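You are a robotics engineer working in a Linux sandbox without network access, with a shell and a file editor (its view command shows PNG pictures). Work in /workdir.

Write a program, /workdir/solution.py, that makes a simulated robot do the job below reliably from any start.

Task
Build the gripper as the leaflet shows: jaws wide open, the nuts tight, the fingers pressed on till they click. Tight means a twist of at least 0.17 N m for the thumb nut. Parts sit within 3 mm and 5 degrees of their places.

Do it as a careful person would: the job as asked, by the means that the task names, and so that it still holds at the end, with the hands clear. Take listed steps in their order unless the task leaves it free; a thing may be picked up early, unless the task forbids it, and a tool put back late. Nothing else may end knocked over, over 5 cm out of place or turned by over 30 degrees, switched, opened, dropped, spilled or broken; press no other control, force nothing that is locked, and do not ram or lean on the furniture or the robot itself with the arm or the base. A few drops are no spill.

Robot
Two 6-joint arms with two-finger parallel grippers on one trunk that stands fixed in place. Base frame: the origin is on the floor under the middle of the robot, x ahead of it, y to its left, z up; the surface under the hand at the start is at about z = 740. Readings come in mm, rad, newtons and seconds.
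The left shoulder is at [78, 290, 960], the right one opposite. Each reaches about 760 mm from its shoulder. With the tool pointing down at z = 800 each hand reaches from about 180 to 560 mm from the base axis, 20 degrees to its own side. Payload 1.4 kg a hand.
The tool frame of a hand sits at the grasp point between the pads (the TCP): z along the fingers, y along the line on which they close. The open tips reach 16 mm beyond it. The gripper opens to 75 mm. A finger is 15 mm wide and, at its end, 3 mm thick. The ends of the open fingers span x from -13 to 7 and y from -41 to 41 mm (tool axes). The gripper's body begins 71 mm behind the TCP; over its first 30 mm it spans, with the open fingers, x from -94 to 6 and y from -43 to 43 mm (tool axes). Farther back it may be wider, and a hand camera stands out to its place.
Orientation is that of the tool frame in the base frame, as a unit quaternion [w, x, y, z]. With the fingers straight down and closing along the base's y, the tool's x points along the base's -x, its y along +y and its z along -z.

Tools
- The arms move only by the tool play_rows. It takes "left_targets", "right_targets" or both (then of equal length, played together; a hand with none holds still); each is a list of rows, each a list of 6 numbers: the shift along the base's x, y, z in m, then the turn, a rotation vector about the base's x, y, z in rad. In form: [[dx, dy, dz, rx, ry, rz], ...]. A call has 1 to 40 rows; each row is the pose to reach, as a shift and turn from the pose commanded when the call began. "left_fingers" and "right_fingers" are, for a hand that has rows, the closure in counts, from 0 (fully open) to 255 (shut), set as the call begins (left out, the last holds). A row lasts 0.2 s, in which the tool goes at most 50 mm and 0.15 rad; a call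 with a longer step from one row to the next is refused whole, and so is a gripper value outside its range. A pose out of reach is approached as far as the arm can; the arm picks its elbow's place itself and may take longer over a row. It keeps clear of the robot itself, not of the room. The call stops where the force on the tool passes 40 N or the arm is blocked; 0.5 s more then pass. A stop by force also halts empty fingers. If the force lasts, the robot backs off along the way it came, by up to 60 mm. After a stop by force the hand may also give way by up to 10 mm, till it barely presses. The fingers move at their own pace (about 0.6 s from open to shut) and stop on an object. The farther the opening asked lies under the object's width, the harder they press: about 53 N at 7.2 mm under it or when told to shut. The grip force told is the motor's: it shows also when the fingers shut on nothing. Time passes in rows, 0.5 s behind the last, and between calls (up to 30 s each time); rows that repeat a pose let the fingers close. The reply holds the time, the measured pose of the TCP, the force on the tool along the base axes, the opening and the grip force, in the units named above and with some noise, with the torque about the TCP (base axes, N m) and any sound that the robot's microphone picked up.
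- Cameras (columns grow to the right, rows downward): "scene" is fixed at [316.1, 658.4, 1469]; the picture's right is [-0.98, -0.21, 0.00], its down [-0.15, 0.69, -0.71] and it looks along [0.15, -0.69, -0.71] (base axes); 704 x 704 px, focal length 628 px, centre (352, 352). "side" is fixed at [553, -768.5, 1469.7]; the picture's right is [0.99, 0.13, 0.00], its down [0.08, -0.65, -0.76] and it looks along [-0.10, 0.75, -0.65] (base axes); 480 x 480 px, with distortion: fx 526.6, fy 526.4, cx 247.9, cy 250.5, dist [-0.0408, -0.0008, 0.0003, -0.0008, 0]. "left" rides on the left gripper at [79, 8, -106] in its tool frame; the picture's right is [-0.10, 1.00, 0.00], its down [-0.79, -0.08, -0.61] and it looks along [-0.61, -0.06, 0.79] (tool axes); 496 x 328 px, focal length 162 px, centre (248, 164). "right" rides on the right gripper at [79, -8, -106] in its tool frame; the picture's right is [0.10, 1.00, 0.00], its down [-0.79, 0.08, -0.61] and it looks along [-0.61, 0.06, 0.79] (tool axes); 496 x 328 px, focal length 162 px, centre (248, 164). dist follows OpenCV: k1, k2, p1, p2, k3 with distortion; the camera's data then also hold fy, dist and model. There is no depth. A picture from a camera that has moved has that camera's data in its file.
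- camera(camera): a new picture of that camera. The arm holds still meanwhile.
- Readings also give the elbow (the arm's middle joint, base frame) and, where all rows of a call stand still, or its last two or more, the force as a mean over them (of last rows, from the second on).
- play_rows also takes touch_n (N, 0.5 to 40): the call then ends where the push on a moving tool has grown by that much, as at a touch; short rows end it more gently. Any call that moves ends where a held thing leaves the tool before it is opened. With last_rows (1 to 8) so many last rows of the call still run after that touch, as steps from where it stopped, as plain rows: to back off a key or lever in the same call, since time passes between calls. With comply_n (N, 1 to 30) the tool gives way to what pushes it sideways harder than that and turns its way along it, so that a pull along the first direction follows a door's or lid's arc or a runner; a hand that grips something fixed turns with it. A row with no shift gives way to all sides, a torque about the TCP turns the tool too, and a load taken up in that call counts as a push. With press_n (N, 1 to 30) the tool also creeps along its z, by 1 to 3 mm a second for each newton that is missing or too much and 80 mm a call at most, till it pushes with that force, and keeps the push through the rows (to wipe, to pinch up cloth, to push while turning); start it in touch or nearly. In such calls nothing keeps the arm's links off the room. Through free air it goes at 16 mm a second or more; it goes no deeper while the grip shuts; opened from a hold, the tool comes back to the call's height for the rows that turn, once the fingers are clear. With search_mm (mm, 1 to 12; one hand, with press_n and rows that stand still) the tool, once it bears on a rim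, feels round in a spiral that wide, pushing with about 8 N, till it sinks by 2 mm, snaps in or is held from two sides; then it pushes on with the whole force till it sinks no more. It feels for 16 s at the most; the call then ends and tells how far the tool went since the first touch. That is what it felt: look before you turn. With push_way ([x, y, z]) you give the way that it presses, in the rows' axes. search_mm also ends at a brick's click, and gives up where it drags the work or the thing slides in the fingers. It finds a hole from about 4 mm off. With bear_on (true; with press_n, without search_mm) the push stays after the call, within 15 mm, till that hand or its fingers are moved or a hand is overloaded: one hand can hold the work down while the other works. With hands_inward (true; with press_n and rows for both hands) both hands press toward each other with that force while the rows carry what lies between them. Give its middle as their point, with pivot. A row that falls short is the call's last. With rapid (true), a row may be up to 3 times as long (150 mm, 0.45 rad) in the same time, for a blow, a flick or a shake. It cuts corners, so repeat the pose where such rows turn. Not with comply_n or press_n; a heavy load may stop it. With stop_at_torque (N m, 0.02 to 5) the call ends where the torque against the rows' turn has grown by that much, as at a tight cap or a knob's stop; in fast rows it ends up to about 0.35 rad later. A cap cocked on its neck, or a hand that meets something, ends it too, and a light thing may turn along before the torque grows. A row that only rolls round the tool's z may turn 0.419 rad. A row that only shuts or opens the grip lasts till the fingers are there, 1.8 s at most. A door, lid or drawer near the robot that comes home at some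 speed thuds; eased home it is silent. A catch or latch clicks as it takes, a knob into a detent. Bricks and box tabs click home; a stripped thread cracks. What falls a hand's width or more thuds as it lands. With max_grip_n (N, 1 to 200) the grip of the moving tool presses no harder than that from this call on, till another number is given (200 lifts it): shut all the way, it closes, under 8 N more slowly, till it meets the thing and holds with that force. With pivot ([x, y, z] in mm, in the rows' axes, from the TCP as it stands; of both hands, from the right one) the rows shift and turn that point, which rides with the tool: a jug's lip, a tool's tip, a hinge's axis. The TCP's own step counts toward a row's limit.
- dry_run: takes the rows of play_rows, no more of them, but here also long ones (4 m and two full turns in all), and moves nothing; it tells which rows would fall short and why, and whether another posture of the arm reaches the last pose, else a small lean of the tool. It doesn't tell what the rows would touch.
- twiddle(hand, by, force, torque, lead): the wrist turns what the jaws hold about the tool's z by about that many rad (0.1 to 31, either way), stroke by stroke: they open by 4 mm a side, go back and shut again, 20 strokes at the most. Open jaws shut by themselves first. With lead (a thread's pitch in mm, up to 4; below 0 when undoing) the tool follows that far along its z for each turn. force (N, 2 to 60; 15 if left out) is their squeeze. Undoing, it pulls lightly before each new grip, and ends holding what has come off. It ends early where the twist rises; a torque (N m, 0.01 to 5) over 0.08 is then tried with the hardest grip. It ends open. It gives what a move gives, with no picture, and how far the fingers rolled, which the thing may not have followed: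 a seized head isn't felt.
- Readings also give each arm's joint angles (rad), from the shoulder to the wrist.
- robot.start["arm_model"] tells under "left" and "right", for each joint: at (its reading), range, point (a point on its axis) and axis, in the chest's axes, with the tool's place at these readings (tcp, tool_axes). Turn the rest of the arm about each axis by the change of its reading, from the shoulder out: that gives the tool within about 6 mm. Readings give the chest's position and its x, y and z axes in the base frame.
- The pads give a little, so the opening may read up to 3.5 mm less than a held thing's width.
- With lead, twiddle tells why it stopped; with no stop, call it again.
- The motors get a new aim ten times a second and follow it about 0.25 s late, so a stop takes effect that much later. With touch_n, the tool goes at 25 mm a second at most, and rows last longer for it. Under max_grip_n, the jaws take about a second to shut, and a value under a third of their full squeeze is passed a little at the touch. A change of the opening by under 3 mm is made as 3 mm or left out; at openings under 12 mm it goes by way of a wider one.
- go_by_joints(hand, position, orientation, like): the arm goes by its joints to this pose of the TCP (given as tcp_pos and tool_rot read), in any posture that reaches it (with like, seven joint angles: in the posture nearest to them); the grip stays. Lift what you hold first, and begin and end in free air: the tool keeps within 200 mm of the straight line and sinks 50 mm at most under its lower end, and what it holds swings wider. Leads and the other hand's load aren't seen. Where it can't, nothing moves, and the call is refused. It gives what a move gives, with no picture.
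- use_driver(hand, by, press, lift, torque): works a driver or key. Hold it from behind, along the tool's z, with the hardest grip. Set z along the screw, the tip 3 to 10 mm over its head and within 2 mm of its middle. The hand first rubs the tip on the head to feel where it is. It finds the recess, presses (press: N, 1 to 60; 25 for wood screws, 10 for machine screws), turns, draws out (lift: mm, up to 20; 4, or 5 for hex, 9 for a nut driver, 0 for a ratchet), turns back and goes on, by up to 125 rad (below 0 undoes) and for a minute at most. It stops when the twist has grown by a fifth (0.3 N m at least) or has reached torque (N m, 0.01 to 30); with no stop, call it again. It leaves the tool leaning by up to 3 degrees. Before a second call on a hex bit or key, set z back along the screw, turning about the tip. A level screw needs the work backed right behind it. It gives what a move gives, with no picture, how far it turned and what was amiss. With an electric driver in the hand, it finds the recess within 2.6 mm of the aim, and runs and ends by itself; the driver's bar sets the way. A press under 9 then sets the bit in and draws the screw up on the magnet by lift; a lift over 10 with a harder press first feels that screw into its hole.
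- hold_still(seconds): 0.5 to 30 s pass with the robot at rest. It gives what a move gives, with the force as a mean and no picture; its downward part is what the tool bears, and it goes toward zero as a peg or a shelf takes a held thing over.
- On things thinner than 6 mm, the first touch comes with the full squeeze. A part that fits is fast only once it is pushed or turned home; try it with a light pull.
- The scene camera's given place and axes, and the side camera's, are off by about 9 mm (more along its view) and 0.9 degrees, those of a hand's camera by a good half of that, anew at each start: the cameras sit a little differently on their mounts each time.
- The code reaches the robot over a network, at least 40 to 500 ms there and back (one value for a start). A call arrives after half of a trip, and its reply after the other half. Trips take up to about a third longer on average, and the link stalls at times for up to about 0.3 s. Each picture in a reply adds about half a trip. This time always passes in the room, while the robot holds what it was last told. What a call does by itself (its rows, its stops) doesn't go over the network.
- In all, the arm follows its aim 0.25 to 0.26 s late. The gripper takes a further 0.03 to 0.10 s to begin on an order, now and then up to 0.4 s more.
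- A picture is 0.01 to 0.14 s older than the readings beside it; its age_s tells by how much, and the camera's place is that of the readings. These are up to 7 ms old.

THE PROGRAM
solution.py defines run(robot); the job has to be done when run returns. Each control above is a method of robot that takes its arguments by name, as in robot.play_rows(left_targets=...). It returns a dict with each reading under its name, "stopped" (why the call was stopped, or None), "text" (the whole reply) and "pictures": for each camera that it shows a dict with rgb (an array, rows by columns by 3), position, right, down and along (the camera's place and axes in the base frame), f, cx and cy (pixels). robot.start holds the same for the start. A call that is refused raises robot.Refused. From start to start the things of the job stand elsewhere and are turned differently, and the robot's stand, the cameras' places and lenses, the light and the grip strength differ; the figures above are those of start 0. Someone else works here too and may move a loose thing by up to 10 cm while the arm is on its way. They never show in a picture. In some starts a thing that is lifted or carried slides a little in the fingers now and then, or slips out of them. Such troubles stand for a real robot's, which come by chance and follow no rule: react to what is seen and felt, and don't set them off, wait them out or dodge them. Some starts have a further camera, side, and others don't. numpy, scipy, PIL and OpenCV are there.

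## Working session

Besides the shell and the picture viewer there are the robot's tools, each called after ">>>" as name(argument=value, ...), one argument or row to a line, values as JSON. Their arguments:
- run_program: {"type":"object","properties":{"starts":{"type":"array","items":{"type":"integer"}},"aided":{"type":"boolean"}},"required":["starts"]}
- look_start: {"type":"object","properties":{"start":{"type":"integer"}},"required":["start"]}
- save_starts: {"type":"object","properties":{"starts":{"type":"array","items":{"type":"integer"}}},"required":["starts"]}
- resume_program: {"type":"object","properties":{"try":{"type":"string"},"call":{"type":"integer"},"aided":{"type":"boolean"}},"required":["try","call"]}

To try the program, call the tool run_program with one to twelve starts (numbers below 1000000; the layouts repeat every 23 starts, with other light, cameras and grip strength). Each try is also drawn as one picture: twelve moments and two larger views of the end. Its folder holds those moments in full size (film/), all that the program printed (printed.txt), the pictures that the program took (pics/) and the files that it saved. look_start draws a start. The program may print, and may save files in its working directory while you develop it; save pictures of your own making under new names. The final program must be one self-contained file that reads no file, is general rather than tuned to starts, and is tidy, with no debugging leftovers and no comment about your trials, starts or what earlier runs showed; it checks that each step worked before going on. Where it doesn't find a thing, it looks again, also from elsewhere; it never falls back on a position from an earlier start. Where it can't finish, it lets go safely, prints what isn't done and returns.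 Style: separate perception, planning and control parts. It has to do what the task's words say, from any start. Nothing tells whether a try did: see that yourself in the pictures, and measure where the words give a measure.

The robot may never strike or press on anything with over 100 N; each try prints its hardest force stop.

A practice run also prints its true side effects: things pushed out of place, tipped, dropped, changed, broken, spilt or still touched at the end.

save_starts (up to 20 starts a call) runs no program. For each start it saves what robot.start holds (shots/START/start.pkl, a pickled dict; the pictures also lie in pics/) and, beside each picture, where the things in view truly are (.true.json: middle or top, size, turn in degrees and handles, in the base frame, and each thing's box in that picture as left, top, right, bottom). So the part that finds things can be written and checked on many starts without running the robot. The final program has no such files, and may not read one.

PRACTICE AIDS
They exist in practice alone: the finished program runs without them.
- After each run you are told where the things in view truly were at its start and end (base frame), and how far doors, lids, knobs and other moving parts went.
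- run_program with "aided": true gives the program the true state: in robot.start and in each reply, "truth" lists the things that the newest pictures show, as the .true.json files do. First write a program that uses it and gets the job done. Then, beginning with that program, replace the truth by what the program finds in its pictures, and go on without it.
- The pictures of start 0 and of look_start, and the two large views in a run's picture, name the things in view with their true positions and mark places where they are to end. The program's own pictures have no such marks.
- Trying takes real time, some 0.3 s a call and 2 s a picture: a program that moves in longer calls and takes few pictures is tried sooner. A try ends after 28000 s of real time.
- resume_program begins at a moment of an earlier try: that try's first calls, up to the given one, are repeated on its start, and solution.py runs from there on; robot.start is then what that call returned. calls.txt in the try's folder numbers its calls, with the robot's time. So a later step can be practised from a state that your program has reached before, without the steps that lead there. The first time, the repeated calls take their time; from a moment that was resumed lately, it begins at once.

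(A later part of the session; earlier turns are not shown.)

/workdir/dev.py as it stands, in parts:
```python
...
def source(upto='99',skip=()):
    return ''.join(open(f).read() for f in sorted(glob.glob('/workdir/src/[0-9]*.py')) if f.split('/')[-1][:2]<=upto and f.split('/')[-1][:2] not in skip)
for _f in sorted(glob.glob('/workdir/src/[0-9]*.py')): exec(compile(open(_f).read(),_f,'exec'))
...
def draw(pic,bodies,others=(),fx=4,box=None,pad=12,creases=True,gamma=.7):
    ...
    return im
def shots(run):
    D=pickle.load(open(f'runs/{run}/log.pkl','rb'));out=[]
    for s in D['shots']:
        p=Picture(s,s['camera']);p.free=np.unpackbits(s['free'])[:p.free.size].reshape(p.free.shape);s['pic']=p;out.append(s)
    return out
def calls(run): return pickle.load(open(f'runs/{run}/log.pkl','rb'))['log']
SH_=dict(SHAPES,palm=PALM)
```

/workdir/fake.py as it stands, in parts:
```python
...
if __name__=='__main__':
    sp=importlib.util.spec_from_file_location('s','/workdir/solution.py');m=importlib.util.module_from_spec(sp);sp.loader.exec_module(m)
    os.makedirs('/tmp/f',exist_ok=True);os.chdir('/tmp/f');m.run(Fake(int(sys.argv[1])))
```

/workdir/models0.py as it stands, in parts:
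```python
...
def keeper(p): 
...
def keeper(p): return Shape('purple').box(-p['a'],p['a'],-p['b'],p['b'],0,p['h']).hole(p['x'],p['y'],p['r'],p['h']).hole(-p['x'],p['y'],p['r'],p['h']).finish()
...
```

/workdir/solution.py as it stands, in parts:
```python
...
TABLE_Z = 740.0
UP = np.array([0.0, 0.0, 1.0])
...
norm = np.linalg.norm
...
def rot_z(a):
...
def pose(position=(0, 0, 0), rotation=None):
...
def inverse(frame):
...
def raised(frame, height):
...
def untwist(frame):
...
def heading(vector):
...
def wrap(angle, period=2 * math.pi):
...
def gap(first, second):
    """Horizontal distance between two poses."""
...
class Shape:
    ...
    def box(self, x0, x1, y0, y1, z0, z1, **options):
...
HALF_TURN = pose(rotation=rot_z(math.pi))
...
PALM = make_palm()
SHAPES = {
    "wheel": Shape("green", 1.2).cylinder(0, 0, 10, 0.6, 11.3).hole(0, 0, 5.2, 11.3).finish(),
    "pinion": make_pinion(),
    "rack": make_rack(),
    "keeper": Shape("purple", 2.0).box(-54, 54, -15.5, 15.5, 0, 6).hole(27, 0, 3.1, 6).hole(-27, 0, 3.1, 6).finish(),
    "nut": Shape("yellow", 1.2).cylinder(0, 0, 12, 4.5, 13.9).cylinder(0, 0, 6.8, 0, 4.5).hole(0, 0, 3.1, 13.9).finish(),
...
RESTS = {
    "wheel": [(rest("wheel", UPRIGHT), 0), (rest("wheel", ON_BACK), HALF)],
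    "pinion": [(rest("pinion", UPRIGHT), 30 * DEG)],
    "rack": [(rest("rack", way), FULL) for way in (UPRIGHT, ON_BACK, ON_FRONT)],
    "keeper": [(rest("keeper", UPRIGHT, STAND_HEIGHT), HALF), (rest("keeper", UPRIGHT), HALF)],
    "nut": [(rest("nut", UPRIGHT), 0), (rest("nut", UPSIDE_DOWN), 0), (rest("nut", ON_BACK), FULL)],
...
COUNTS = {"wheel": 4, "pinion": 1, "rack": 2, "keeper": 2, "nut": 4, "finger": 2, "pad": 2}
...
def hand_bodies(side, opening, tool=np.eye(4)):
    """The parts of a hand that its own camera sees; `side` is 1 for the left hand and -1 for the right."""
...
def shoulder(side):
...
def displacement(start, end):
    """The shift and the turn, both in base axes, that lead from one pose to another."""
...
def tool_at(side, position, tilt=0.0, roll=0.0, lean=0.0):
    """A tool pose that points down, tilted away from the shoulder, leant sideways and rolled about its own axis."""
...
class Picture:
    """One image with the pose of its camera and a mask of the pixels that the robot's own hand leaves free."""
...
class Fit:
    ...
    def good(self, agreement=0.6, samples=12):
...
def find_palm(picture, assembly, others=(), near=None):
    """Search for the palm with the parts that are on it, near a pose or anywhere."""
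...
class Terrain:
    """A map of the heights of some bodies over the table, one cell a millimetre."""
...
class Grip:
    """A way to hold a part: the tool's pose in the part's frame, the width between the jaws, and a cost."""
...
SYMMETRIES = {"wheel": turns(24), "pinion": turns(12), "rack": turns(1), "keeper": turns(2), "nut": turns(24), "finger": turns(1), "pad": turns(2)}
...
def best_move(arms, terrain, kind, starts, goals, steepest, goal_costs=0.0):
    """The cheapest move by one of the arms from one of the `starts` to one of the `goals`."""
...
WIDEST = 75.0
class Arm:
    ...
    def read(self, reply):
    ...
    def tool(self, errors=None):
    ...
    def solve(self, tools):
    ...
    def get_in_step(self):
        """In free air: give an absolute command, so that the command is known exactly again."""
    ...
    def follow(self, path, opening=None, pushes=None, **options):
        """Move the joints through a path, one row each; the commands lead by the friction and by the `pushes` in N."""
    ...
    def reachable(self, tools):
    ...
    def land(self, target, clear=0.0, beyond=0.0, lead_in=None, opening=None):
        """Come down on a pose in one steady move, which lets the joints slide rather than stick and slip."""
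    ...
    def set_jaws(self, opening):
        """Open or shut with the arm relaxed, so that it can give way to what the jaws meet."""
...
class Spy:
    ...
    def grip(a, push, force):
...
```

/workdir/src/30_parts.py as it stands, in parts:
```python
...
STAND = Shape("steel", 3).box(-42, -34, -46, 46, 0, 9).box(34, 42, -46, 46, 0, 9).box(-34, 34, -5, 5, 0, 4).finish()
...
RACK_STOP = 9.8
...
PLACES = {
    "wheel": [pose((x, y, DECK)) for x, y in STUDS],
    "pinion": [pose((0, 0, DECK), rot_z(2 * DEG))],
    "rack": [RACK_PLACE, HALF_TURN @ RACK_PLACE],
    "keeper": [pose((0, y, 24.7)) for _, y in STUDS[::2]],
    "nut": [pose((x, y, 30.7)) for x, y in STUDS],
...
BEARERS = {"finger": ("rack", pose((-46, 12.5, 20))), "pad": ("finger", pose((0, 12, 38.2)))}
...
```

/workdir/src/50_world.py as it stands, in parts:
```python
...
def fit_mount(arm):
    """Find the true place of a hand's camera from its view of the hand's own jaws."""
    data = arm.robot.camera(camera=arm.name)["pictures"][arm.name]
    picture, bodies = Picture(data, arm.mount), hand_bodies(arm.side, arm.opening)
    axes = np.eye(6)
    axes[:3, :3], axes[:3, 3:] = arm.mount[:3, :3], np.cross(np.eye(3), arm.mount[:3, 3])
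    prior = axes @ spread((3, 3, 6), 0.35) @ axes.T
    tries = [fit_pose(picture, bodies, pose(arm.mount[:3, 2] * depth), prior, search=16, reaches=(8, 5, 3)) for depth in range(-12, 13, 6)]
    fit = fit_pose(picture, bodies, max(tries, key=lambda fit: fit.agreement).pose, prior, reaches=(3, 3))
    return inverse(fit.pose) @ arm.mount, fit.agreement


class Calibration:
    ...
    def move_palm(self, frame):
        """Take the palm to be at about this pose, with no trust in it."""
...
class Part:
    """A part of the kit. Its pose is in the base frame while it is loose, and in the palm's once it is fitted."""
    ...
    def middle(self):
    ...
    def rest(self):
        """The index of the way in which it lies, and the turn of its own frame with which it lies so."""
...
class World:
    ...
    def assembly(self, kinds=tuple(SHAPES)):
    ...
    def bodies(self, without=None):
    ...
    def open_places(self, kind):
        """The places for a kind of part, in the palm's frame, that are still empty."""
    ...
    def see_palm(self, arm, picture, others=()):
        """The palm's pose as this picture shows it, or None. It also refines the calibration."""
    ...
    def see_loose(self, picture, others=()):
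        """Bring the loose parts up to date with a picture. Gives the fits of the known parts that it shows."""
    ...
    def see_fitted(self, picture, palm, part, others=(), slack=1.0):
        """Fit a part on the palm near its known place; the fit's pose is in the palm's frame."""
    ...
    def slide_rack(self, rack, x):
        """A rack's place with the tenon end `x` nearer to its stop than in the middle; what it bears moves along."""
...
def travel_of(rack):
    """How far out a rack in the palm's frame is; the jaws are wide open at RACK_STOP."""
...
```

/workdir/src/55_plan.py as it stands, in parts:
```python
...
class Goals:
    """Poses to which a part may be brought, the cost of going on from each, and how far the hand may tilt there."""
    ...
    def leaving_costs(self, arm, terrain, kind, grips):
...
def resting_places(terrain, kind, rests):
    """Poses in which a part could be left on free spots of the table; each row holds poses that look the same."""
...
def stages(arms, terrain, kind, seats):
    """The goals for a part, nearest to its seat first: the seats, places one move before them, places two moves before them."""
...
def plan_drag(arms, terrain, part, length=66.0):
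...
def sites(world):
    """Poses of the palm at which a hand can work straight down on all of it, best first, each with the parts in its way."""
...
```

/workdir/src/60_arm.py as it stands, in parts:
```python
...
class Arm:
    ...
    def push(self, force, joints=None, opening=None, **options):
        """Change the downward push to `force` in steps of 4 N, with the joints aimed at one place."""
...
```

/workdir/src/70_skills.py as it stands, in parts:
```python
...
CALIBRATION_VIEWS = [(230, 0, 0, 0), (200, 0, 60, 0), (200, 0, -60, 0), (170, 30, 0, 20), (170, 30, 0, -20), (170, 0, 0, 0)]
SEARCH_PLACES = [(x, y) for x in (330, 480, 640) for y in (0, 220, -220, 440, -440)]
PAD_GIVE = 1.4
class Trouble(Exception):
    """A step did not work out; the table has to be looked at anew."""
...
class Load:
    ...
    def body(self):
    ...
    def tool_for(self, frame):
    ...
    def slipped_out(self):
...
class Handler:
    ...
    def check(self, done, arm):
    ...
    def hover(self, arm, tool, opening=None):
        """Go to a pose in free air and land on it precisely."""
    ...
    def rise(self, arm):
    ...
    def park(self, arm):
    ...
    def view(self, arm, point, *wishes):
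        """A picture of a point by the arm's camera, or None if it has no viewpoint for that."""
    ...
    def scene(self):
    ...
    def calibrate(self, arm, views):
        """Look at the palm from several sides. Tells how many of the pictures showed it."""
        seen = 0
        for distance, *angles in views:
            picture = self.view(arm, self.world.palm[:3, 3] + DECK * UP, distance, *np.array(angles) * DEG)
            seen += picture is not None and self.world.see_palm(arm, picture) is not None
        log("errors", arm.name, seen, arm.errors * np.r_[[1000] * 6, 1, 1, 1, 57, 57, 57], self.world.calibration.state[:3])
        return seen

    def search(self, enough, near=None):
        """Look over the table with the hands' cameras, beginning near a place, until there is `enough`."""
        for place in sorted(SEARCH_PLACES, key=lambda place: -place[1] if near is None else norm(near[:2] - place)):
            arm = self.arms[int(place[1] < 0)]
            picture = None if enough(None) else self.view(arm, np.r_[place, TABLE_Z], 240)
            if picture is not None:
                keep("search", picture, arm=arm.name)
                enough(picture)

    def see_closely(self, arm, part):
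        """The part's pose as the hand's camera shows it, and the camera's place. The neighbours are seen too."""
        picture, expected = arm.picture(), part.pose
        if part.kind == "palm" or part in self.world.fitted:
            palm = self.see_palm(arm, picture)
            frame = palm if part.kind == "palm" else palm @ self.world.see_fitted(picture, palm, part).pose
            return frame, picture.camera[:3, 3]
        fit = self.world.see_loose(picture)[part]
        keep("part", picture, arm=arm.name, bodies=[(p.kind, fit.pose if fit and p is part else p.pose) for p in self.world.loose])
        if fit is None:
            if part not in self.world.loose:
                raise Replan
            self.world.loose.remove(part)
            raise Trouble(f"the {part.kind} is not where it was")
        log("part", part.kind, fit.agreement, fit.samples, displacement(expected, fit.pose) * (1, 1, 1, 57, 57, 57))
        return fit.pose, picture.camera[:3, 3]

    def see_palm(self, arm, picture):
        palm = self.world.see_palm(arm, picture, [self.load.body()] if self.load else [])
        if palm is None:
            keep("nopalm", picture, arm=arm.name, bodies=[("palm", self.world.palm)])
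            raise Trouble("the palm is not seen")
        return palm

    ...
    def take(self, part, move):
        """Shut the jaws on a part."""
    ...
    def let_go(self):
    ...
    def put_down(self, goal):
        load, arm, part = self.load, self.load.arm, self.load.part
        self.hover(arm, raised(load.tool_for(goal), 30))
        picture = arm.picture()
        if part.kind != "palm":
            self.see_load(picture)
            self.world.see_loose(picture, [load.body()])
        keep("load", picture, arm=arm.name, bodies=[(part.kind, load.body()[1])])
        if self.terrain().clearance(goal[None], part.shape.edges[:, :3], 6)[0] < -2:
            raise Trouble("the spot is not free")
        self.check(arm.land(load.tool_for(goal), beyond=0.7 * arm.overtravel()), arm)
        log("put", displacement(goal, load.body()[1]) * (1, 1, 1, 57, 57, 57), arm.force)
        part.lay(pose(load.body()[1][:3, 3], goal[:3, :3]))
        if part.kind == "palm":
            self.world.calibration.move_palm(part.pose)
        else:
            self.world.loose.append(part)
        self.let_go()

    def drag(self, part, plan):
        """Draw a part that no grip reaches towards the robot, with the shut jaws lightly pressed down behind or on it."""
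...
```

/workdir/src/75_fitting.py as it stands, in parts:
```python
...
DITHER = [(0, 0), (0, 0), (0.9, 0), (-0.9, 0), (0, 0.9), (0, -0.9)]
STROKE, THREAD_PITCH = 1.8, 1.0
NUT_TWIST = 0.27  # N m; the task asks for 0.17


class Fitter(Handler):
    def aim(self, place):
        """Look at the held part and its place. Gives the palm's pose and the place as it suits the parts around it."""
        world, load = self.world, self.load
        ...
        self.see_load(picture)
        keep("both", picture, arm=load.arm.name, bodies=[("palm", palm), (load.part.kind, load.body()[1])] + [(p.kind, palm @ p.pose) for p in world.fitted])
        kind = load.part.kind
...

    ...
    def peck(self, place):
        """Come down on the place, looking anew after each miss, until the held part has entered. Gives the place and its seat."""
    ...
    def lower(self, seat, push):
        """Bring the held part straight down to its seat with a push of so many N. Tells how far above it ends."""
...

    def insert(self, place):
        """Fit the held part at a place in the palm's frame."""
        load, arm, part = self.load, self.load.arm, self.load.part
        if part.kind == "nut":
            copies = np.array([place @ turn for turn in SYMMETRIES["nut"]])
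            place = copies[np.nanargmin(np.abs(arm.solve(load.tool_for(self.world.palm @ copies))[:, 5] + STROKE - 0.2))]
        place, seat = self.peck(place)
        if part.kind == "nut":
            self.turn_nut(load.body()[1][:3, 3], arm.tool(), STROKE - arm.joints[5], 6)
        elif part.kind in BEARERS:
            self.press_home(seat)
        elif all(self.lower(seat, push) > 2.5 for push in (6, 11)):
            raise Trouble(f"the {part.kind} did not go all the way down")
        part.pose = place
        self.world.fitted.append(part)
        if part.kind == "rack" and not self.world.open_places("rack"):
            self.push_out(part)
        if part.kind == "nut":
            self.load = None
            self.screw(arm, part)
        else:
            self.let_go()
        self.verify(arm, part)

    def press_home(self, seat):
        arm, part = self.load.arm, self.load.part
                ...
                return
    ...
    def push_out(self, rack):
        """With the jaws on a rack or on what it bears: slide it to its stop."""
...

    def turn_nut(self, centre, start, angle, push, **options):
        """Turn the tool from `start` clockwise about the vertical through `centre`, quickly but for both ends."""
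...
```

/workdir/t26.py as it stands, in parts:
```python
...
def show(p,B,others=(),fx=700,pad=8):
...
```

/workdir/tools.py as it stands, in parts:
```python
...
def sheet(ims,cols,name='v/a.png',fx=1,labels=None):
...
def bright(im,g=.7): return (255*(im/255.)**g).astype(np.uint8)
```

```bash
cd /workdir && python3 - <<'EOF'
import re
p='src/75_fitting.py'; s=open(p).read()
a=s.index("    def insert(self, place):"); b=s.index("    def press_home")
s=s[:a]+'''    def insert(self, place):
        """Fit the held part at a place in the palm's frame."""
        load, arm, part = self.load, self.load.arm, self.load.part
        if part.kind == "nut":
            copies = np.array([place @ turn for turn in SYMMETRIES["nut"]])
            place = copies[np.nanargmin(np.abs(arm.solve(load.tool_for(self.world.palm @ copies))[:, 5] + STROKE - 0.3))]
        place, seat = self.peck(place)
        if part.kind == "nut":
            self.check(self.turn(arm, load.body()[1][:3, 3], arm.tool(), STROKE - arm.joints[5], 6), arm)
            log("first turn", displacement(seat, load.body()[1]) * (1, 1, 1, 57, 57, 57), arm.force, arm.torque)
        elif part.kind in BEARERS:
            self.press_home(seat)
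        elif all(self.lower(seat, push) > 2.5 for push in (6, 11)):
            raise Trouble(f"the {part.kind} did not go all the way down")
        part.pose = raised(place, THREAD_LENGTH * (part.kind == "nut"))
        self.world.fitted.append(part)
        if part.kind == "rack" and not self.world.open_places("rack"):
            self.push_out(part)
        self.let_go()
        self.verify(arm, part)

'''+s[b:]
a=s.index("    def turn_nut(")
s=s[:a]+'''    def widen(self):
        """Open the built gripper's jaws by sliding a rack, or the finger on it, to its stop."""
        world, terrain = self.world, self.terrain()
        racks = sorted((part for part in world.fitted if part.kind == "rack"), key=lambda rack: travel_of(rack.pose))
        for rack in racks:
            handle = next((part for part in world.fitted if part.kind == "finger" and part.pose[0, 3] * rack.pose[1, 3] > 0), rack)
            now = world.palm @ handle.pose
            move = best_move(self.arms, self.terrain(handle), Part(handle.kind, now), Goals([now], FITTING_TILT["wheel"]))
            if move:
                self.take(handle, move)
                self.push_out(rack)
                self.let_go()
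                return self.verify(move.arm, handle)
        raise Trouble("no rack can be gripped")

    def verify(self, arm, part):
        """With the hand above a part that was fitted: see that it sits at its place, and how far out the racks are."""
        world = self.world
        arm.set_jaws(WIDEST)
        picture = arm.picture()
        palm = self.see_palm(arm, picture)
        for rack in (each for each in world.fitted if each.kind == "rack"):
            fit = world.see_fitted(picture, palm, rack)
            if fit.good(0.35, 30):
                world.slide_rack(rack, travel_of(fit.pose))
        fit = world.see_fitted(picture, palm, part, slack=3)
        keep("verify", picture, arm, world.bodies(), seen=palm)
        if fit.share > 0.3 and fit.likeness < 0.2:
            world.fitted.remove(part)
            raise Trouble(f"the {part.kind} is not at its place")

    def turn(self, arm, centre, start, angle, push, **options):
        """Turn the tool from `start` clockwise about the vertical through `centre`."""
        shares = np.linspace(0, 1, 2 + int(abs(angle) / 0.135))[1:]
        path = arm.reachable([pose(centre, rot_z(-angle * share)) @ pose(-centre) @ start for share in shares])
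        return arm.follow(path + path[-1:], pushes=[push] * (len(path) + 1), **options)

    def over_nut(self, arm, nut, roll):
        """The tool pose at which the tips of the jaws hold a nut by the upper part of its rim."""
        return tool_at(arm.side, (self.world.palm @ nut.pose)[:3, 3] + UP * (JAW_TIP[2] + 7), 0, roll) @ pose((1, 0, 0))

    def regrip(self, arm, nut, roll, squeeze, push):
        """Open the jaws around a nut, roll back, shut them and press down. Gives the tool's pose."""
        start, centre = self.over_nut(arm, nut, roll), (self.world.palm @ nut.pose)[:3, 3]
        angle = wrap(heading(self.over_nut(arm, nut, 0)[:, 0]) - heading(arm.tool()[:, 0])) - roll
        if abs(angle) > 0.1:
            arm.set_jaws(NUT_GAPE)
            arm.get_in_step()
            self.check(self.turn(arm, centre, self.over_nut(arm, nut, roll + angle), -angle, 0), arm)
        log("back", displacement(start, arm.tool()) * (1, 1, 1, 57, 57, 57))
        self.check(arm.follow([arm.solve(start)] * 8, 0, [0] * 4 + [push / 2] + [push] * 3, max_grip_n=squeeze), arm)
        if abs(arm.opening + PAD_GIVE - 2 * nut.shape.high[0]) > 3:
            raise Trouble("the jaws did not shut on the nut")
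        return start

    def tighten(self, arm, nut):
        """Turn a nut on in small steps. Tells whether it then resisted with the twist that is wanted."""
        start, centre, twists = self.regrip(arm, nut, -1.0, 200, 12), (self.world.palm @ nut.pose)[:3, 3], []
        for angle in np.arange(0.08, 2.0, 0.08):
            self.check(self.turn(arm, centre, pose(centre, rot_z(0.08 - angle)) @ pose(-centre) @ start, 0.08, 12), arm)
            twists.append(arm.torque[2] - WRIST_FRICTION)
            if len(twists) > 1 and np.mean(twists[-2:]) > NUT_TWIST:
                break
        log("twists", np.array(twists), displacement(start, arm.tool())[:3], arm.force)
        return np.mean(twists[-2:]) > NUT_TWIST

    def screw(self, nut):
        """Run a nut down its stud, a few strokes between two looks, and tighten it when it meets the keeper."""
        world = self.world
        arm = min(self.arms, key=lambda arm: norm((world.palm @ nut.pose)[:2, 3] - shoulder(arm.side)[:2]))
        self.hover(arm, raised(self.over_nut(arm, nut, -STROKE), 25), WIDEST)
        picture = arm.picture()
        palm = self.see_palm(arm, picture)
        keep("screw", picture, arm, world.bodies(), seen=palm)
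        world.see_fitted(picture, palm, nut, slack=3)
        self.check(arm.land(self.over_nut(arm, nut, -STROKE), clear=12, opening=NUT_GAPE), arm)
        for _ in range(4):
            start = self.regrip(arm, nut, -STROKE, 25, 7)
            free = self.turn(arm, (world.palm @ nut.pose)[:3, 3], start, 2 * STROKE, 7, stop_at_torque=0.15)
            log("stroke", nut.pose[2, 3], displacement(start, arm.tool())[:3], arm.force, arm.torque, arm.opening)
            nut.pose[2, 3] = max(PLACES["nut"][0][2, 3], nut.pose[2, 3] - THREAD_PITCH * STROKE / math.pi)
            if not free and self.tighten(arm, nut):
                nut.fast, nut.pose[2, 3] = True, PLACES["nut"][0][2, 3]
                break
        arm.set_jaws(NUT_GAPE, max_grip_n=200)
        arm.get_in_step()
        self.rise(arm)
        if nut.fast:
            self.verify(arm, nut)


'''
s=s.replace('STROKE, THREAD_PITCH = 1.8, 1.0\nNUT_TWIST = 0.27  # N m; the task asks for 0.17\n','STROKE, THREAD_PITCH, THREAD_LENGTH, NUT_GAPE = 1.8, 1.0, 5.5, 31.0\nNUT_TWIST, WRIST_FRICTION = 0.25, 0.065  # N m; the task asks for 0.17\n')
s=s.replace('''keep("both", picture, arm=load.arm.name, bodies=[("palm", palm), (load.part.kind, load.body()[1])] + [(p.kind, palm @ p.pose) for p in world.fitted])''','''keep("both", picture, load.arm, world.bodies() + [load.body()], seen=palm)''')
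s=s.replace("        world, terrain = self.world, self.terrain()\n        racks","        world = self.world\n        racks")
open(p,'w').write(s)

p='src/70_skills.py'; s=open(p).read()
a=s.index("    def search(self, enough"); b=s.index("    def see_closely")
s=s[:a]+'''    def sweep(self, near=None):
        """Pictures of the whole table by the hands' cameras, beginning near a place."""
        for place in sorted(SEARCH_PLACES, key=lambda place: -place[1] if near is None else norm(near[:2] - place)):
            picture = self.view(self.arms[int(place[1] < 0)], np.r_[place, TABLE_Z], 240)
            if picture is not None:
                yield picture

'''+s[b:]
s=s.replace('''keep("part", picture, arm=arm.name, bodies=[(p.kind, fit.pose if fit and p is part else p.pose) for p in self.world.loose])''','''keep("part", picture, arm, self.world.bodies())''')
s=s.replace('''keep("nopalm", picture, arm=arm.name, bodies=[("palm", self.world.palm)])''','''keep("nopalm", picture, arm, self.world.bodies())''')
s=s.replace('''keep("load", picture, arm=arm.name, bodies=[(part.kind, load.body()[1])])''','''keep("load", picture, arm, self.world.bodies() + [load.body()])''')
s=s.replace('''            seen += picture is not None and self.world.see_palm(arm, picture) is not None
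''','''            seen += picture is not None and self.world.see_palm(arm, picture) is not None
            keep("calib", picture, arm, self.world.bodies())
''')
open(p,'w').write(s)
EOF
cat > src/80_job.py <<'EOF'
# ======================================================================================
# The job: find the kit, bring the palm within reach, and follow the leaflet.
# ======================================================================================

WIDE_OPEN = RACK_STOP - 1.8
PATIENCE = {"palm": 14, "wheel": 30, "pinion": 12, "rack": 20, "keeper": 20, "nut": 50, "finger": 24, "pad": 20, "jaws": 6}


class Builder(Fitter):
    def __init__(self, robot):
        super().__init__(robot)
        self.palm_known = self.palm_placed = False
        self.patience, self.in_hand_last = dict(PATIENCE), None

    def get_ready(self):
        for arm in self.arms:
            self.park(arm)
            arm.mount = fit_mount(arm)

    def pictures(self, near=None):
        """Ever more pictures of the table: by the scene camera first, then by the hands'."""
        yield self.scene()
        yield from self.sweep(near)

    def locate_palm(self):
        """Search for the palm, and calibrate both arms and the scene camera on it."""
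        world = self.world
        for picture in self.pictures():
            fit = find_palm(picture, world.assembly())
            log("find palm", fit.agreement, fit.samples, fit.pose[:3, 3])
            keep("findpalm", picture, None, [(PALM, fit.pose)])
            if fit.good(0.5, 60):
                world.calibration.move_palm(fit.pose)
                if self.calibrate_all():
                    return
        raise Trouble("the palm is not found")

    def calibrate_all(self):
        world = self.world
        arms = sorted(self.arms, key=lambda arm: norm(world.palm[:3, 3] - shoulder(arm.side)))
        self.palm_known = any([self.calibrate(arm, CALIBRATION_VIEWS) > 2 for arm in arms])
        if self.palm_known:
            picture = self.scene()
            fit = find_palm(picture, world.assembly(), near=world.palm)
            log("scene palm", fit.agreement, fit.samples, displacement(fit.pose, world.palm) * (1, 1, 1, 57, 57, 57))
            if fit.good(0.5, 60) and gap(fit.pose, world.palm) < 60:
                self.scene_correction = world.palm @ inverse(fit.pose) @ self.scene_correction
        return self.palm_known

    def look_for(self, kinds, near=None):
        """Look over the table until all the parts of these kinds are known."""
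        world = self.world
        for picture in self.pictures(near):
            world.see_loose(picture)
            keep("look", picture, None, world.bodies())
            if all(sum(part.kind == kind and not part.missed for part in world.loose + world.fitted) >= COUNTS[kind] for kind in kinds):
                break
        log("inventory", {kind: sum(part.kind == kind for part in world.loose) for kind in COUNTS})

    def carry(self, part, move):
        log("==", part.kind, move.arm.name, move.cost, "tilt", [round(math.degrees(math.acos(-0.99999 * (at @ move.grip.tool)[2, 2]))) for at in (move.start, move.goal)], move.grip.width, move.start[:3, 3], move.goal[:3, 3])
        self.in_hand_last = part
        self.take(part, move)
        self.rise(move.arm)

    def move_aside(self, part, reserved=()):
        """Bring a part to a free spot, or draw it nearer if no grip reaches it."""
        places = resting_places(Terrain(self.world.bodies(part) + list(reserved)), part.kind, [0, part.rest()[0]])
        move = best_move(self.arms, self.terrain(part), part, Goals(places.reshape(-1, 4, 4)))
        if move is None:
            return self.draw_nearer(part)
        self.carry(part, move)
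        self.put_down(move.goal)

    def draw_nearer(self, part):
        plan = plan_drag(self.arms, self.terrain(part), part)
        if plan is None:
            raise Trouble(f"the {part.kind} cannot be reached")
        log("== drag", part.kind, plan.arm.name, part.middle(), plan.shift)
        self.in_hand_last = part
        self.drag(part, plan)

    def place_palm(self):
        """One step towards having the palm where a hand can work straight down on all of it."""
        world = self.world
        if not self.palm_known:
            self.locate_palm()
            self.look_for(COUNTS)
        palm = Part("palm", world.palm)
        for site, in_the_way in itertools.islice(sites(world), 200):
            if gap(site, palm.pose) < 1:
                self.palm_placed = True
                return
            terrain = Terrain([body for body in world.bodies(palm) if all(body[1] is not part.pose for part in in_the_way)])
            move = best_move(self.arms, terrain, palm, Goals([site, site @ HALF_TURN]))
            if move and in_the_way:
                return self.move_aside(in_the_way[0], [(PALM, site)])
            if move:
                self.carry(palm, move)
                self.put_down(move.goal)
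                self.calibrate_all()
                return
        raise Trouble("the palm cannot be brought within reach")

    def advance(self, kind):
        """Bring one part of a kind to its place, or a move nearer to that."""
        world = self.world
        for part in world.fitted:
            if part.kind == "nut" and not part.fast:
                return self.screw(part)
        if not any(part.kind == kind for part in world.loose):
            self.look_for([kind])
        parts = sorted((part for part in world.loose if part.kind == kind),
                       key=lambda part: (part.missed, part is not self.in_hand_last, min(norm(part.middle() - shoulder(side)) for side in (1, -1))))
        if not parts:
            raise Trouble(f"no {kind} is found")
        palm = world.palm
        for part in parts:
            terrain = self.terrain(part)
            for goals in stages(self.arms, terrain, kind, [palm @ place for place in world.open_places(kind)]):
                move = best_move(self.arms, terrain, part, goals)
                if move:
                    self.carry(part, move)
                    return self.insert(inverse(palm) @ move.goal) if goals.final else self.put_down(move.goal)
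        self.draw_nearer(parts[0])

    def set_aside(self):
        """Leave the held part on a free spot of the table."""
        load, terrain = self.load, self.terrain()
        places = resting_places(terrain, load.part.kind, range(1 if load.part.kind == "keeper" else len(RESTS[load.part.kind]))).reshape(-1, 4, 4)
        costs = Goals(places).leaving_costs(load.arm, terrain, load.part.kind, [Grip(inverse(load.pose), load.width + PAD_GIVE, 0)])
        self.put_down(places[costs.argmin()])

    def recover(self):
        """After a trouble: get the hands clear, and look where things are now."""
        world, lost = self.world, None
        if self.load and (self.load.slipped_out() or self.load.part in world.fitted):
            lost, self.load = self.load, None
        for arm in self.arms:
            if arm.tool()[0, 3] > 200:
                if self.load:
                    arm.push(0)
                else:
                    arm.set_jaws(arm.opening + 9, max_grip_n=200)
                if arm.tool()[2, 3] < TABLE_Z + 120:
                    self.rise(arm)
        if self.load:
            self.set_aside()
        elif self.palm_known:
            self.look_for([self.in_hand_last.kind] if self.in_hand_last and self.in_hand_last.kind in COUNTS else [], lost and lost.body()[1][:3, 3])

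    def to_do(self):
        """The steps of the leaflet that are not done yet, in their order."""
        fitted = self.world.fitted
        steps = ["palm"] * (not self.palm_placed)
        steps += [kind for kind, count in COUNTS.items() if sum(part.kind == kind and part.fast for part in fitted) < count]
        if "rack" not in steps and any(part.kind == "rack" and travel_of(part.pose) < WIDE_OPEN for part in fitted):
            steps.insert(0, "jaws")
        return steps

    def work(self):
        upset = False
        while self.to_do() and self.patience[self.to_do()[0]]:
            step = self.to_do()[0]
            checkpoint(self)
            self.patience[step] -= 1
            try:
                if upset:
                    self.recover()
                elif step == "palm":
                    self.place_palm()
                elif step == "jaws":
                    self.widen()
                else:
                    self.advance(step)
                upset = False
            except Replan:
                log("REPLAN")
                upset = self.load is not None
            except (Trouble, self.robot.Refused) as trouble:
                print(f"Trouble with the {step}: {trouble}")
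                upset = True
        self.finish()

    def finish(self):
        for arm in self.arms:
            self.park(arm)
        print("Not done: " + ", ".join(self.to_do()) if self.to_do() else "The gripper is built.")


def run(robot):
    builder = Builder(robot)
    builder.get_ready()
    builder.work()
EOF
python3 - <<'EOF'
p='/workdir/src/50_world.py'; s=open(p).read()
s=s.replace("return inverse(fit.pose) @ arm.mount, fit.agreement",'log("mount", arm.name, fit.agreement, untwist(fit.pose) * (1, 1, 1, 57, 57, 57))\n    return inverse(fit.pose) @ arm.mount')
open(p,'w').write(s)
EOF
cat > exp/rig.py <<'EOF'


# ---------------------------------------------------------------- development only
import pickle, time, traceback, sys, io
np.set_printoptions(precision=1, suppress=True, linewidth=200)
LOG, SHOTS, NOW, SPY = [], [], [0.0], [None]
OUT = open("full.txt", "w")
def log(*a):
    print("%4.0f" % NOW[0], *[round(float(x), 2) if isinstance(x, (float, np.floating)) else (np.array2string(x, precision=2) if isinstance(x, np.ndarray) and np.abs(x).max(initial=0) < 1 else x) for x in a], flush=True, file=OUT)
_print = print
def print(*a, **k):
    if "file" not in k: log("PRINT", *a)
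    _print(*a, **k)
class Spy:
    def __init__(s, robot):
        s.r, s.start, s.Refused, s.truth, s.n = robot, robot.start, robot.Refused, robot.start.get("truth"), 0
    def __getattr__(s, name):
        def call(**kw):
            t0 = time.time(); o = getattr(s.r, name)(**kw)
            s.n += 1
            NOW[0] = o.get("time_s", NOW[0])
            if o.get("truth"): s.truth = o["truth"]
            LOG.append(dict(name=name, kw=kw, o={k: v for k, v in o.items() if k != "pictures"}, n=s.n, t0=t0, t1=time.time()))
            if o.get("stopped"): log("STOP", s.n, name, o["stopped"][:110])
            extra = [k for k in o if k not in KEYS and not k.startswith(("left", "right", "stop"))]
            if extra: log("call", s.n, name, str({k: o[k] for k in extra})[:250])
            return o
        return call
KEYS = {"arm_model", "stopped", "text", "time_s", "chest position", "chest axes", "truth", "pictures", "taken"}
NAMED = dict(SHAPES, stand=STAND)
def keep(tag, picture, arm, bodies, **kw):
    if picture is None: return
    names = {id(v): k for k, v in NAMED.items()}
    SHOTS.append(dict(tag=tag, png=cv2.imencode(".png", picture.rgb.astype(np.uint8))[1], camera=picture.camera, f=picture.f, cx=picture.centre[0] + .5, cy=picture.centre[1] + .5, time=NOW[0], n=SPY[0].n,
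                      hand=arm and (arm.side, arm.opening, arm.tool()), bodies=[(names[id(s)], f.copy()) for s, f in bodies], truth=SPY[0].truth, **kw))
    log("pic", len(SHOTS) - 1, tag)
def dump():
    pickle.dump(dict(log=LOG, shots=SHOTS), open("log.pkl", "wb"))
class Saver(pickle.Pickler):
    def persistent_id(s, o):
        if o is SPY[0]: return ("robot", "")
        if isinstance(o, Shape): return ("shape", [k for k, v in NAMED.items() if v is o][0])
        if isinstance(o, type) and globals().get(o.__name__) is o and o.__module__ == Shape.__module__: return ("class", o.__name__)
class Loader(pickle.Unpickler):
    def persistent_load(s, p): return SPY[0] if p[0] == "robot" else NAMED[p[1]] if p[0] == "shape" else globals()[p[1]]
def checkpoint(builder):
    import os; os.makedirs("states", exist_ok=True)
    with open("states/%d.pkl" % SPY[0].n, "wb") as f: Saver(f).dump(builder)
    log("-- checkpoint", SPY[0].n, builder.to_do()[:1], "cpu", round(time.process_time()))
RESUME = None
final_run = run
def run(robot):
    SPY[0] = spy = Spy(robot)
    try:
        if RESUME:
            spy.n = int(RESUME.split("/")[-1][:-4]); builder = Loader(open(RESUME, "rb")).load(); builder.work()
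        else: final_run(spy)
    except Exception:
        log(traceback.format_exc()); _print(traceback.format_exc()[-600:])
    dump()
EOF
cat > build.py <<'EOF'
"""build.py            final file;   build.py dev [state.pkl] ['extra code']   with the logging rig"""
import sys,glob,re
src=''.join(open(f).read() for f in sorted(glob.glob('/workdir/src/[0-9]*.py')))
if sys.argv[1:]:
    src+=open('/workdir/exp/rig.py').read()
    for a in sys.argv[2:]: src+=f'RESUME = {"/workdir/"+a!r}\n' if a.endswith('.pkl') else open(a).read() if a.endswith('.py') else a+'\n'
else: src=re.sub(r'^ *(log|keep|checkpoint)\(.*\n','',src,flags=re.M)
compile(src,'solution.py','exec');open('/workdir/solution.py','w').write(src);print(len(src.splitlines()),'lines')
EOF
python3 - <<'EOF'
p='/workdir/dev.py'; s=open(p).read()
a=s.index("def shots(run)"); b=s.index("def calls")
s=s[:a]+'''def keep(*a,**k): pass
def checkpoint(*a): pass
def rundir(run): return sorted(glob.glob(f'/workdir/runs/{run}*'))[-1] if not run.startswith('/') else run
class Shots:
    def __init__(s,run): s.S=pickle.load(open(rundir(run)+'/log.pkl','rb'))['shots']
    def __len__(s): return len(s.S)
    def __getitem__(s,i):
        d=dict(s.S[i]);d['rgb']=cv2.imdecode(d['png'],1);p=Picture(d,d['camera'])
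        if d['hand']: p.hand=hand_bodies(*d['hand'])
        d['pic']=p;d['B']=[(SH_[k],f) for k,f in d['bodies']];return d
shots=Shots
'''+s[b:]
s=s.replace("SH_=dict(SHAPES,palm=PALM)","SH_=dict(SHAPES,stand=STAND)").replace("open(f'runs/{run}/log.pkl','rb'))['log']","open(rundir(run)+'/log.pkl','rb'))['log']")
open(p,'w').write(s)
EOF
cat > show.py <<'EOF'
# show.py run idx... [z=zoom] [c=cols] [raw] [box=x0,y0,x1,y1]
from dev import *
o=dict(a.split('=') for a in sys.argv[2:] if '=' in a);S=shots(sys.argv[1]);ims=[];I=[int(a) for a in sys.argv[2:] if a.lstrip('-').isdigit()]
for i in I:
    s=S[i];p=s['pic'];H,W=p.free.shape;box=eval(o.get('box',f'0,0,{W},{H}'));z=float(o.get('z',1.5))
    ims.append(draw(p,s['B'],fx=z,box=box,creases=False) if 'raw' not in sys.argv else cv2.resize(bright(p.rgb[box[1]:box[3],box[0]:box[2]]),None,fx=z,fy=z,interpolation=cv2.INTER_CUBIC))
sheet(ims,min(len(I),int(o.get('c',2))),labels=[f"{i} {S.S[i]['tag']} {S.S[i]['time']:.0f}" for i in I])
EOF
python3 build.py dev && timeout 500 python3 fake.py 3 | tail -20; head -c 5000 /tmp/f/full.txt
```

```text
2145 lines
Trouble with the palm: the palm is not found
Trouble with the palm: the palm is not found
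Trouble with the palm: the palm is not found
Trouble with the palm: the palm is not found
Trouble with the palm: the palm is not found
Trouble with the palm: the palm is not found
Trouble with the palm: the palm is not found
Not done: palm, wheel, pinion, rack, keeper, nut, finger, padhead: cannot open '/tmp/f/full.txt' for reading: No such file or directory
```

```bash
cd /workdir && rm -f full.txt && python3 - <<'EOF'
p='exp/rig.py'; s=open(p).read()
s=s.replace('OUT = open("full.txt", "w")\n','OUT = []\n').replace("file=OUT)","file=OUT[0])").replace("    SPY[0] = spy = Spy(robot)\n","    SPY[0] = spy = Spy(robot); OUT[:] = [open('full.txt', 'w')]\n")
open(p,'w').write(s)
EOF
python3 build.py dev 'PATIENCE.update(palm=7, wheel=12, pinion=5, rack=7, keeper=8, nut=24, finger=10, pad=7, jaws=2)'
```

```text
2146 lines
```

>>> run_program(
  starts=[0,3,7,22],
  aided=true,
)

```text
start 0: the program ran to its end; ended at 1817 s after 673 calls; force stops 6, the hardest at 40 N; side effects: none; picture: runs/018_start0/film.png
truly, at the start (base frame, mm): gripper palm middle [571.0, 61.0, 760.0], turned -100.0 degrees; pinion middle [695.0, 80.0, 746.0], turned -32.0 degrees; toothed rack middle [572.0, 192.0, 757.0], turned -7.0 degrees; finger pad middle [493.0, 344.0, 753.0], turned -174.0 degrees; keeper strip middle [519.0, -195.0, 752.0], turned -92.0 degrees; toothed rack middle [553.0, 259.0, 757.0], turned 165.0 degrees; finger pad middle [459.0, 96.0, 753.0], turned -89.0 degrees; keeper strip middle [581.0, -197.0, 752.0], turned -92.0 degrees; guide wheel middle [365.0, 49.0, 746.0], turned 28.0 degrees; guide wheel middle [583.0, -338.0, 746.0], turned 160.0 degrees; guide wheel middle [608.0, -66.0, 746.0], turned -124.0 degrees; guide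 wheel middle [459.0, -168.0, 746.0], turned -89.0 degrees; gripper finger middle [374.0, 286.0, 750.0], turned 80.0 degrees; gripper finger middle [537.0, -90.0, 750.0], turned -82.0 degrees; thumb nut middle [464.0, -107.0, 747.0], turned -32.0 degrees; thumb nut middle [666.0, -122.0, 747.0], turned 166.0 degrees
truly, at the end (base frame, mm): gripper palm middle [341.0, -41.0, 760.0], turned 150.0 degrees; pinion middle [341.0, -41.0, 758.0], turned -60.0 degrees; toothed rack middle [320.0, -57.0, 769.0], turned -30.0 degrees; finger pad middle [493.0, 344.0, 753.0], turned -174.0 degrees; keeper strip middle [318.0, -81.0, 768.0], turned 150.0 degrees; toothed rack middle [361.0, -25.0, 769.0], turned 150.0 degrees; finger pad middle [448.0, 96.0, 753.0], turned -118.0 degrees; keeper strip middle [364.0, -1.0, 768.0], turned -30.0 degrees; guide wheel middle [340.0, 13.0, 758.0], turned 12.0 degrees; guide wheel middle [387.0, -14.0, 758.0], turned 161.0 degrees; guide wheel middle [341.0, -94.0, 758.0], turned -140.0 degrees; guide wheel middle [294.0, -68.0, 758.0], turned -103.0 degrees; gripper finger middle [374.0, 286.0, 750.0], turned 80.0 degrees; gripper finger middle [531.0, -94.0, 750.0], turned -65.0 degrees; thumb nut middle [294.0, -67.0, 778.0], turned 51.0 degrees; thumb nut middle [341.0, -94.0, 778.0], turned -110.0 degrees
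Trouble with the nut: stopped in row 8 (right hand): the force on the tool passed its limit at 40 N (the readings are from after the stop); the commanded pose is now the measured one
Trouble with the finger: stopped in row 11 (left hand): the force on the tool passed its limit at 40 N (the readings are from after the stop); the commanded pose is now the measured one
Trouble with the finger: the jaws did not shut on the finger as they should
Trouble with the finger: stopped in row 12 (left hand): the force on the tool passed its limit at 40 N (the readings are from after the stop); the commanded pose is now the measured one
Trouble with the finger: stopped in row 11 (left hand): the force on the tool passed its limit at 40 N (the readings are from after the stop); the commanded pose is now the measured one
Trouble with the finger: stopped in row 12 (left hand): the force on the tool passed its limit at 40 N (the readings are from after the stop); the commanded pose is now the measured one
Not done: finger, pad

start 3: the program ran to its end; ended at 1744 s after 545 calls; force stops 0; side effects: none; picture: runs/018_start3/film.png
truly, at the start (base frame, mm): gripper palm middle [346.0, 68.0, 760.0], turned 115.0 degrees; pinion middle [686.0, -38.0, 746.0], turned 114.0 degrees; toothed rack middle [620.0, 256.0, 757.0], turned 32.0 degrees; finger pad middle [468.0, 259.0, 753.0], turned 78.0 degrees; keeper strip middle [506.0, -174.0, 752.0], turned -102.0 degrees; toothed rack middle [386.0, 435.0, 757.0], turned -172.0 degrees; finger pad middle [579.0, 27.0, 753.0], turned -158.0 degrees; keeper strip middle [566.0, -187.0, 752.0], turned -102.0 degrees; guide wheel middle [364.0, -98.0, 746.0], turned -42.0 degrees; guide wheel middle [483.0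, -6.0, 746.0], turned 60.0 degrees; guide wheel middle [672.0, -197.0, 746.0], turned -150.0 degrees; guide wheel middle [537.0, -56.0, 746.0], turned -101.0 degrees; gripper finger middle [539.0, 130.0, 750.0], turned 27.0 degrees; gripper finger middle [681.0, 36.0, 750.0], turned -164.0 degrees; thumb nut middle [628.0, -380.0, 747.0], turned 79.0 degrees; thumb nut middle [255.0, -152.0, 747.0], turned 79.0 degrees
truly, at the end (base frame, mm): gripper palm middle [347.0, 68.0, 760.0], turned 115.0 degrees; pinion middle [346.0, 67.0, 758.0], turned -154.0 degrees; toothed rack middle [321.0, 65.0, 769.0], turned -65.0 degrees; finger pad middle [468.0, 259.0, 753.0], turned 78.0 degrees; keeper strip middle [304.0, 48.0, 768.0], turned -65.0 degrees; toothed rack middle [373.0, 70.0, 769.0], turned 114.0 degrees; finger pad middle [579.0, 27.0, 753.0], turned -158.0 degrees; keeper strip middle [388.0, 87.0, 768.0], turned -65.0 degrees; guide wheel middle [316.0, 23.0, 758.0], turned 14.0 degrees; guide wheel middle [293.0, 72.0, 758.0], turned 173.0 degrees; guide wheel middle [378.0, 112.0, 758.0], turned -80.0 degrees; guide wheel middle [400.0, 63.0, 758.0], turned 121.0 degrees; gripper finger middle [539.0, 130.0, 750.0], turned 27.0 degrees; gripper finger middle [681.0, 36.0, 750.0], turned -164.0 degrees; thumb nut middle [342.0, 93.0, 769.0], turned 97.0 degrees; thumb nut middle [293.0, 73.0, 778.0], turned 142.0 degrees
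Trouble with the keeper: the keeper cannot be reached
Trouble with the nut: the palm is not seen
Trouble with the nut: the nut is not where it was
Trouble with the nut: the nut did not enter
Trouble with the nut: the palm is not seen
Trouble with the nut: the palm is not seen
Trouble with the nut: the nut did not enter
Not done: nut, finger, pad

start 7: the program ran to its end; ended at 1016 s after 379 calls; force stops 0; side effects: none; picture: runs/018_start7/film.png
truly, at the start (base frame, mm): gripper palm middle [507.0, -119.0, 760.0], turned -89.0 degrees; pinion middle [597.0, -456.0, 746.0], turned 20.0 degrees; toothed rack middle [512.0, 141.0, 757.0], turned 100.0 degrees; finger pad middle [566.0, 55.0, 753.0], turned -15.0 degrees; keeper strip middle [516.0, -318.0, 752.0], turned -85.0 degrees; toothed rack middle [300.0, 176.0, 757.0], turned 162.0 degrees; finger pad middle [462.0, 196.0, 753.0], turned -74.0 degrees; keeper strip middle [578.0, -313.0, 752.0], turned -85.0 degrees; guide wheel middle [619.0, -79.0, 746.0], turned -78.0 degrees; guide wheel middle [540.0, -455.0, 746.0], turned -174.0 degrees; guide wheel middle [433.0, -424.0, 746.0], turned 59.0 degrees; guide wheel middle [443.0, -506.0, 746.0], turned -98.0 degrees; gripper finger middle [645.0, 258.0, 750.0], turned 132.0 degrees; gripper finger middle [624.0, -192.0, 750.0], turned -83.0 degrees; thumb nut middle [360.0, -48.0, 747.0], turned 25.0 degrees; thumb nut middle [350.0, -224.0, 747.0], turned -94.0 degrees
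truly, at the end (base frame, mm): gripper palm middle [339.0, 1.0, 760.0], turned 31.0 degrees; pinion middle [339.0, 1.0, 758.0], turned 91.0 degrees; toothed rack middle [343.0, -24.0, 769.0], turned 31.0 degrees; finger pad middle [566.0, 55.0, 753.0], turned -15.0 degrees; keeper strip middle [363.0, -39.0, 768.0], turned 31.0 degrees; toothed rack middle [334.0, 26.0, 769.0], turned -149.0 degrees; finger pad middle [462.0, 196.0, 753.0], turned -74.0 degrees; keeper strip middle [315.0, 40.0, 768.0], turned -149.0 degrees; guide wheel middle [338.0, 55.0, 758.0], turned -33.0 degrees; guide wheel middle [386.0, -25.0, 758.0], turned -97.0 degrees; guide wheel middle [292.0, 27.0, 758.0], turned -24.0 degrees; gripper finger middle [645.0, 258.0, 750.0], turned 132.0 degrees; gripper finger middle [624.0, -192.0, 750.0], turned -83.0 degrees; thumb nut middle [351.0, -78.0, 747.0], turned 61.0 degrees; thumb nut middle [350.0, -224.0, 747.0], turned -94.0 degrees; thumb nut middle [378.0, -127.0, 747.0], turned 170.0 degrees
Trouble with the rack: the rack did not enter
Trouble with the nut: the nut slipped out
Trouble with the nut: the nut did not enter
Trouble with the nut: the nut did not enter
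Trouble with the nut: the jaws did not shut on the nut
Trouble with the nut: the jaws did not shut on the nut
Trouble with the nut: the jaws did not shut on the nut
Trouble with the nut: the jaws did not shut on the nut
Trouble with the nut: the jaws did not shut on the nut
Trouble with the nut: the jaws did not shut on the nut
Trouble with the nut: the jaws did not shut on the nut
Trouble with the nut: the jaws did not shut on the nut
Not done: nut, finger, pad

start 22: the program ran to its end; ended at 1763 s after 674 calls; force stops 0; side effects: none; picture: runs/018_start22/film.png
truly, at the start (base frame, mm): gripper palm middle [323.0, -111.0, 760.0], turned -71.0 degrees; pinion middle [621.0, -110.0, 746.0], turned -24.0 degrees; toothed rack middle [645.0, 247.0, 757.0], turned 85.0 degrees; finger pad middle [424.0, 221.0, 753.0], turned 88.0 degrees; keeper strip middle [499.0, -211.0, 752.0], turned -113.0 degrees; toothed rack middle [511.0, -99.0, 757.0], turned 21.0 degrees; finger pad middle [515.0, 26.0, 753.0], turned 10.0 degrees; keeper strip middle [555.0, -235.0, 752.0], turned -113.0 degrees; guide wheel middle [464.0, 146.0, 746.0], turned 123.0 degrees; guide wheel middle [629.0, -190.0, 746.0], turned -117.0 degrees; guide wheel middle [665.0, -335.0, 746.0], turned 103.0 degrees; guide wheel middle [467.0, -386.0, 746.0], turned -160.0 degrees; gripper finger middle [568.0, 328.0, 750.0], turned 76.0 degrees; gripper finger middle [598.0, -4.0, 750.0], turned -138.0 degrees; thumb nut middle [559.0, 139.0, 747.0], turned -159.0 degrees; thumb nut middle [537.0, -332.0, 747.0], turned 177.0 degrees
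truly, at the end (base frame, mm): gripper palm middle [356.0, 0.0, 760.0], turned -1.0 degrees; pinion middle [356.0, 0.0, 758.0], turned 0.0 degrees; toothed rack middle [366.0, 25.0, 770.0], turned 179.0 degrees; finger pad middle [302.0, 1.0, 824.0], turned -1.0 degrees; keeper strip middle [355.0, -46.0, 768.0], turned 179.0 degrees; toothed rack middle [347.0, -24.0, 770.0], turned -1.0 degrees; finger pad middle [412.0, -1.0, 824.0], turned -1.0 degrees; keeper strip middle [357.0, 46.0, 768.0], turned 179.0 degrees; guide wheel middle [330.0, 48.0, 758.0], turned 111.0 degrees; guide wheel middle [382.0, -47.0, 758.0], turned -104.0 degrees; guide wheel middle [384.0, 47.0, 758.0], turned -146.0 degrees; guide wheel middle [328.0, -46.0, 758.0], turned -113.0 degrees; gripper finger middle [301.0, -11.0, 803.0], turned -1.0 degrees; gripper finger middle [412.0, 12.0, 803.0], turned 179.0 degrees; thumb nut middle [384.0, 46.0, 778.0], turned 179.0 degrees; thumb nut middle [382.0, -47.0, 778.0], turned -24.0 degrees
Trouble with the wheel: the wheel is not where it was
The gripper is built.
```

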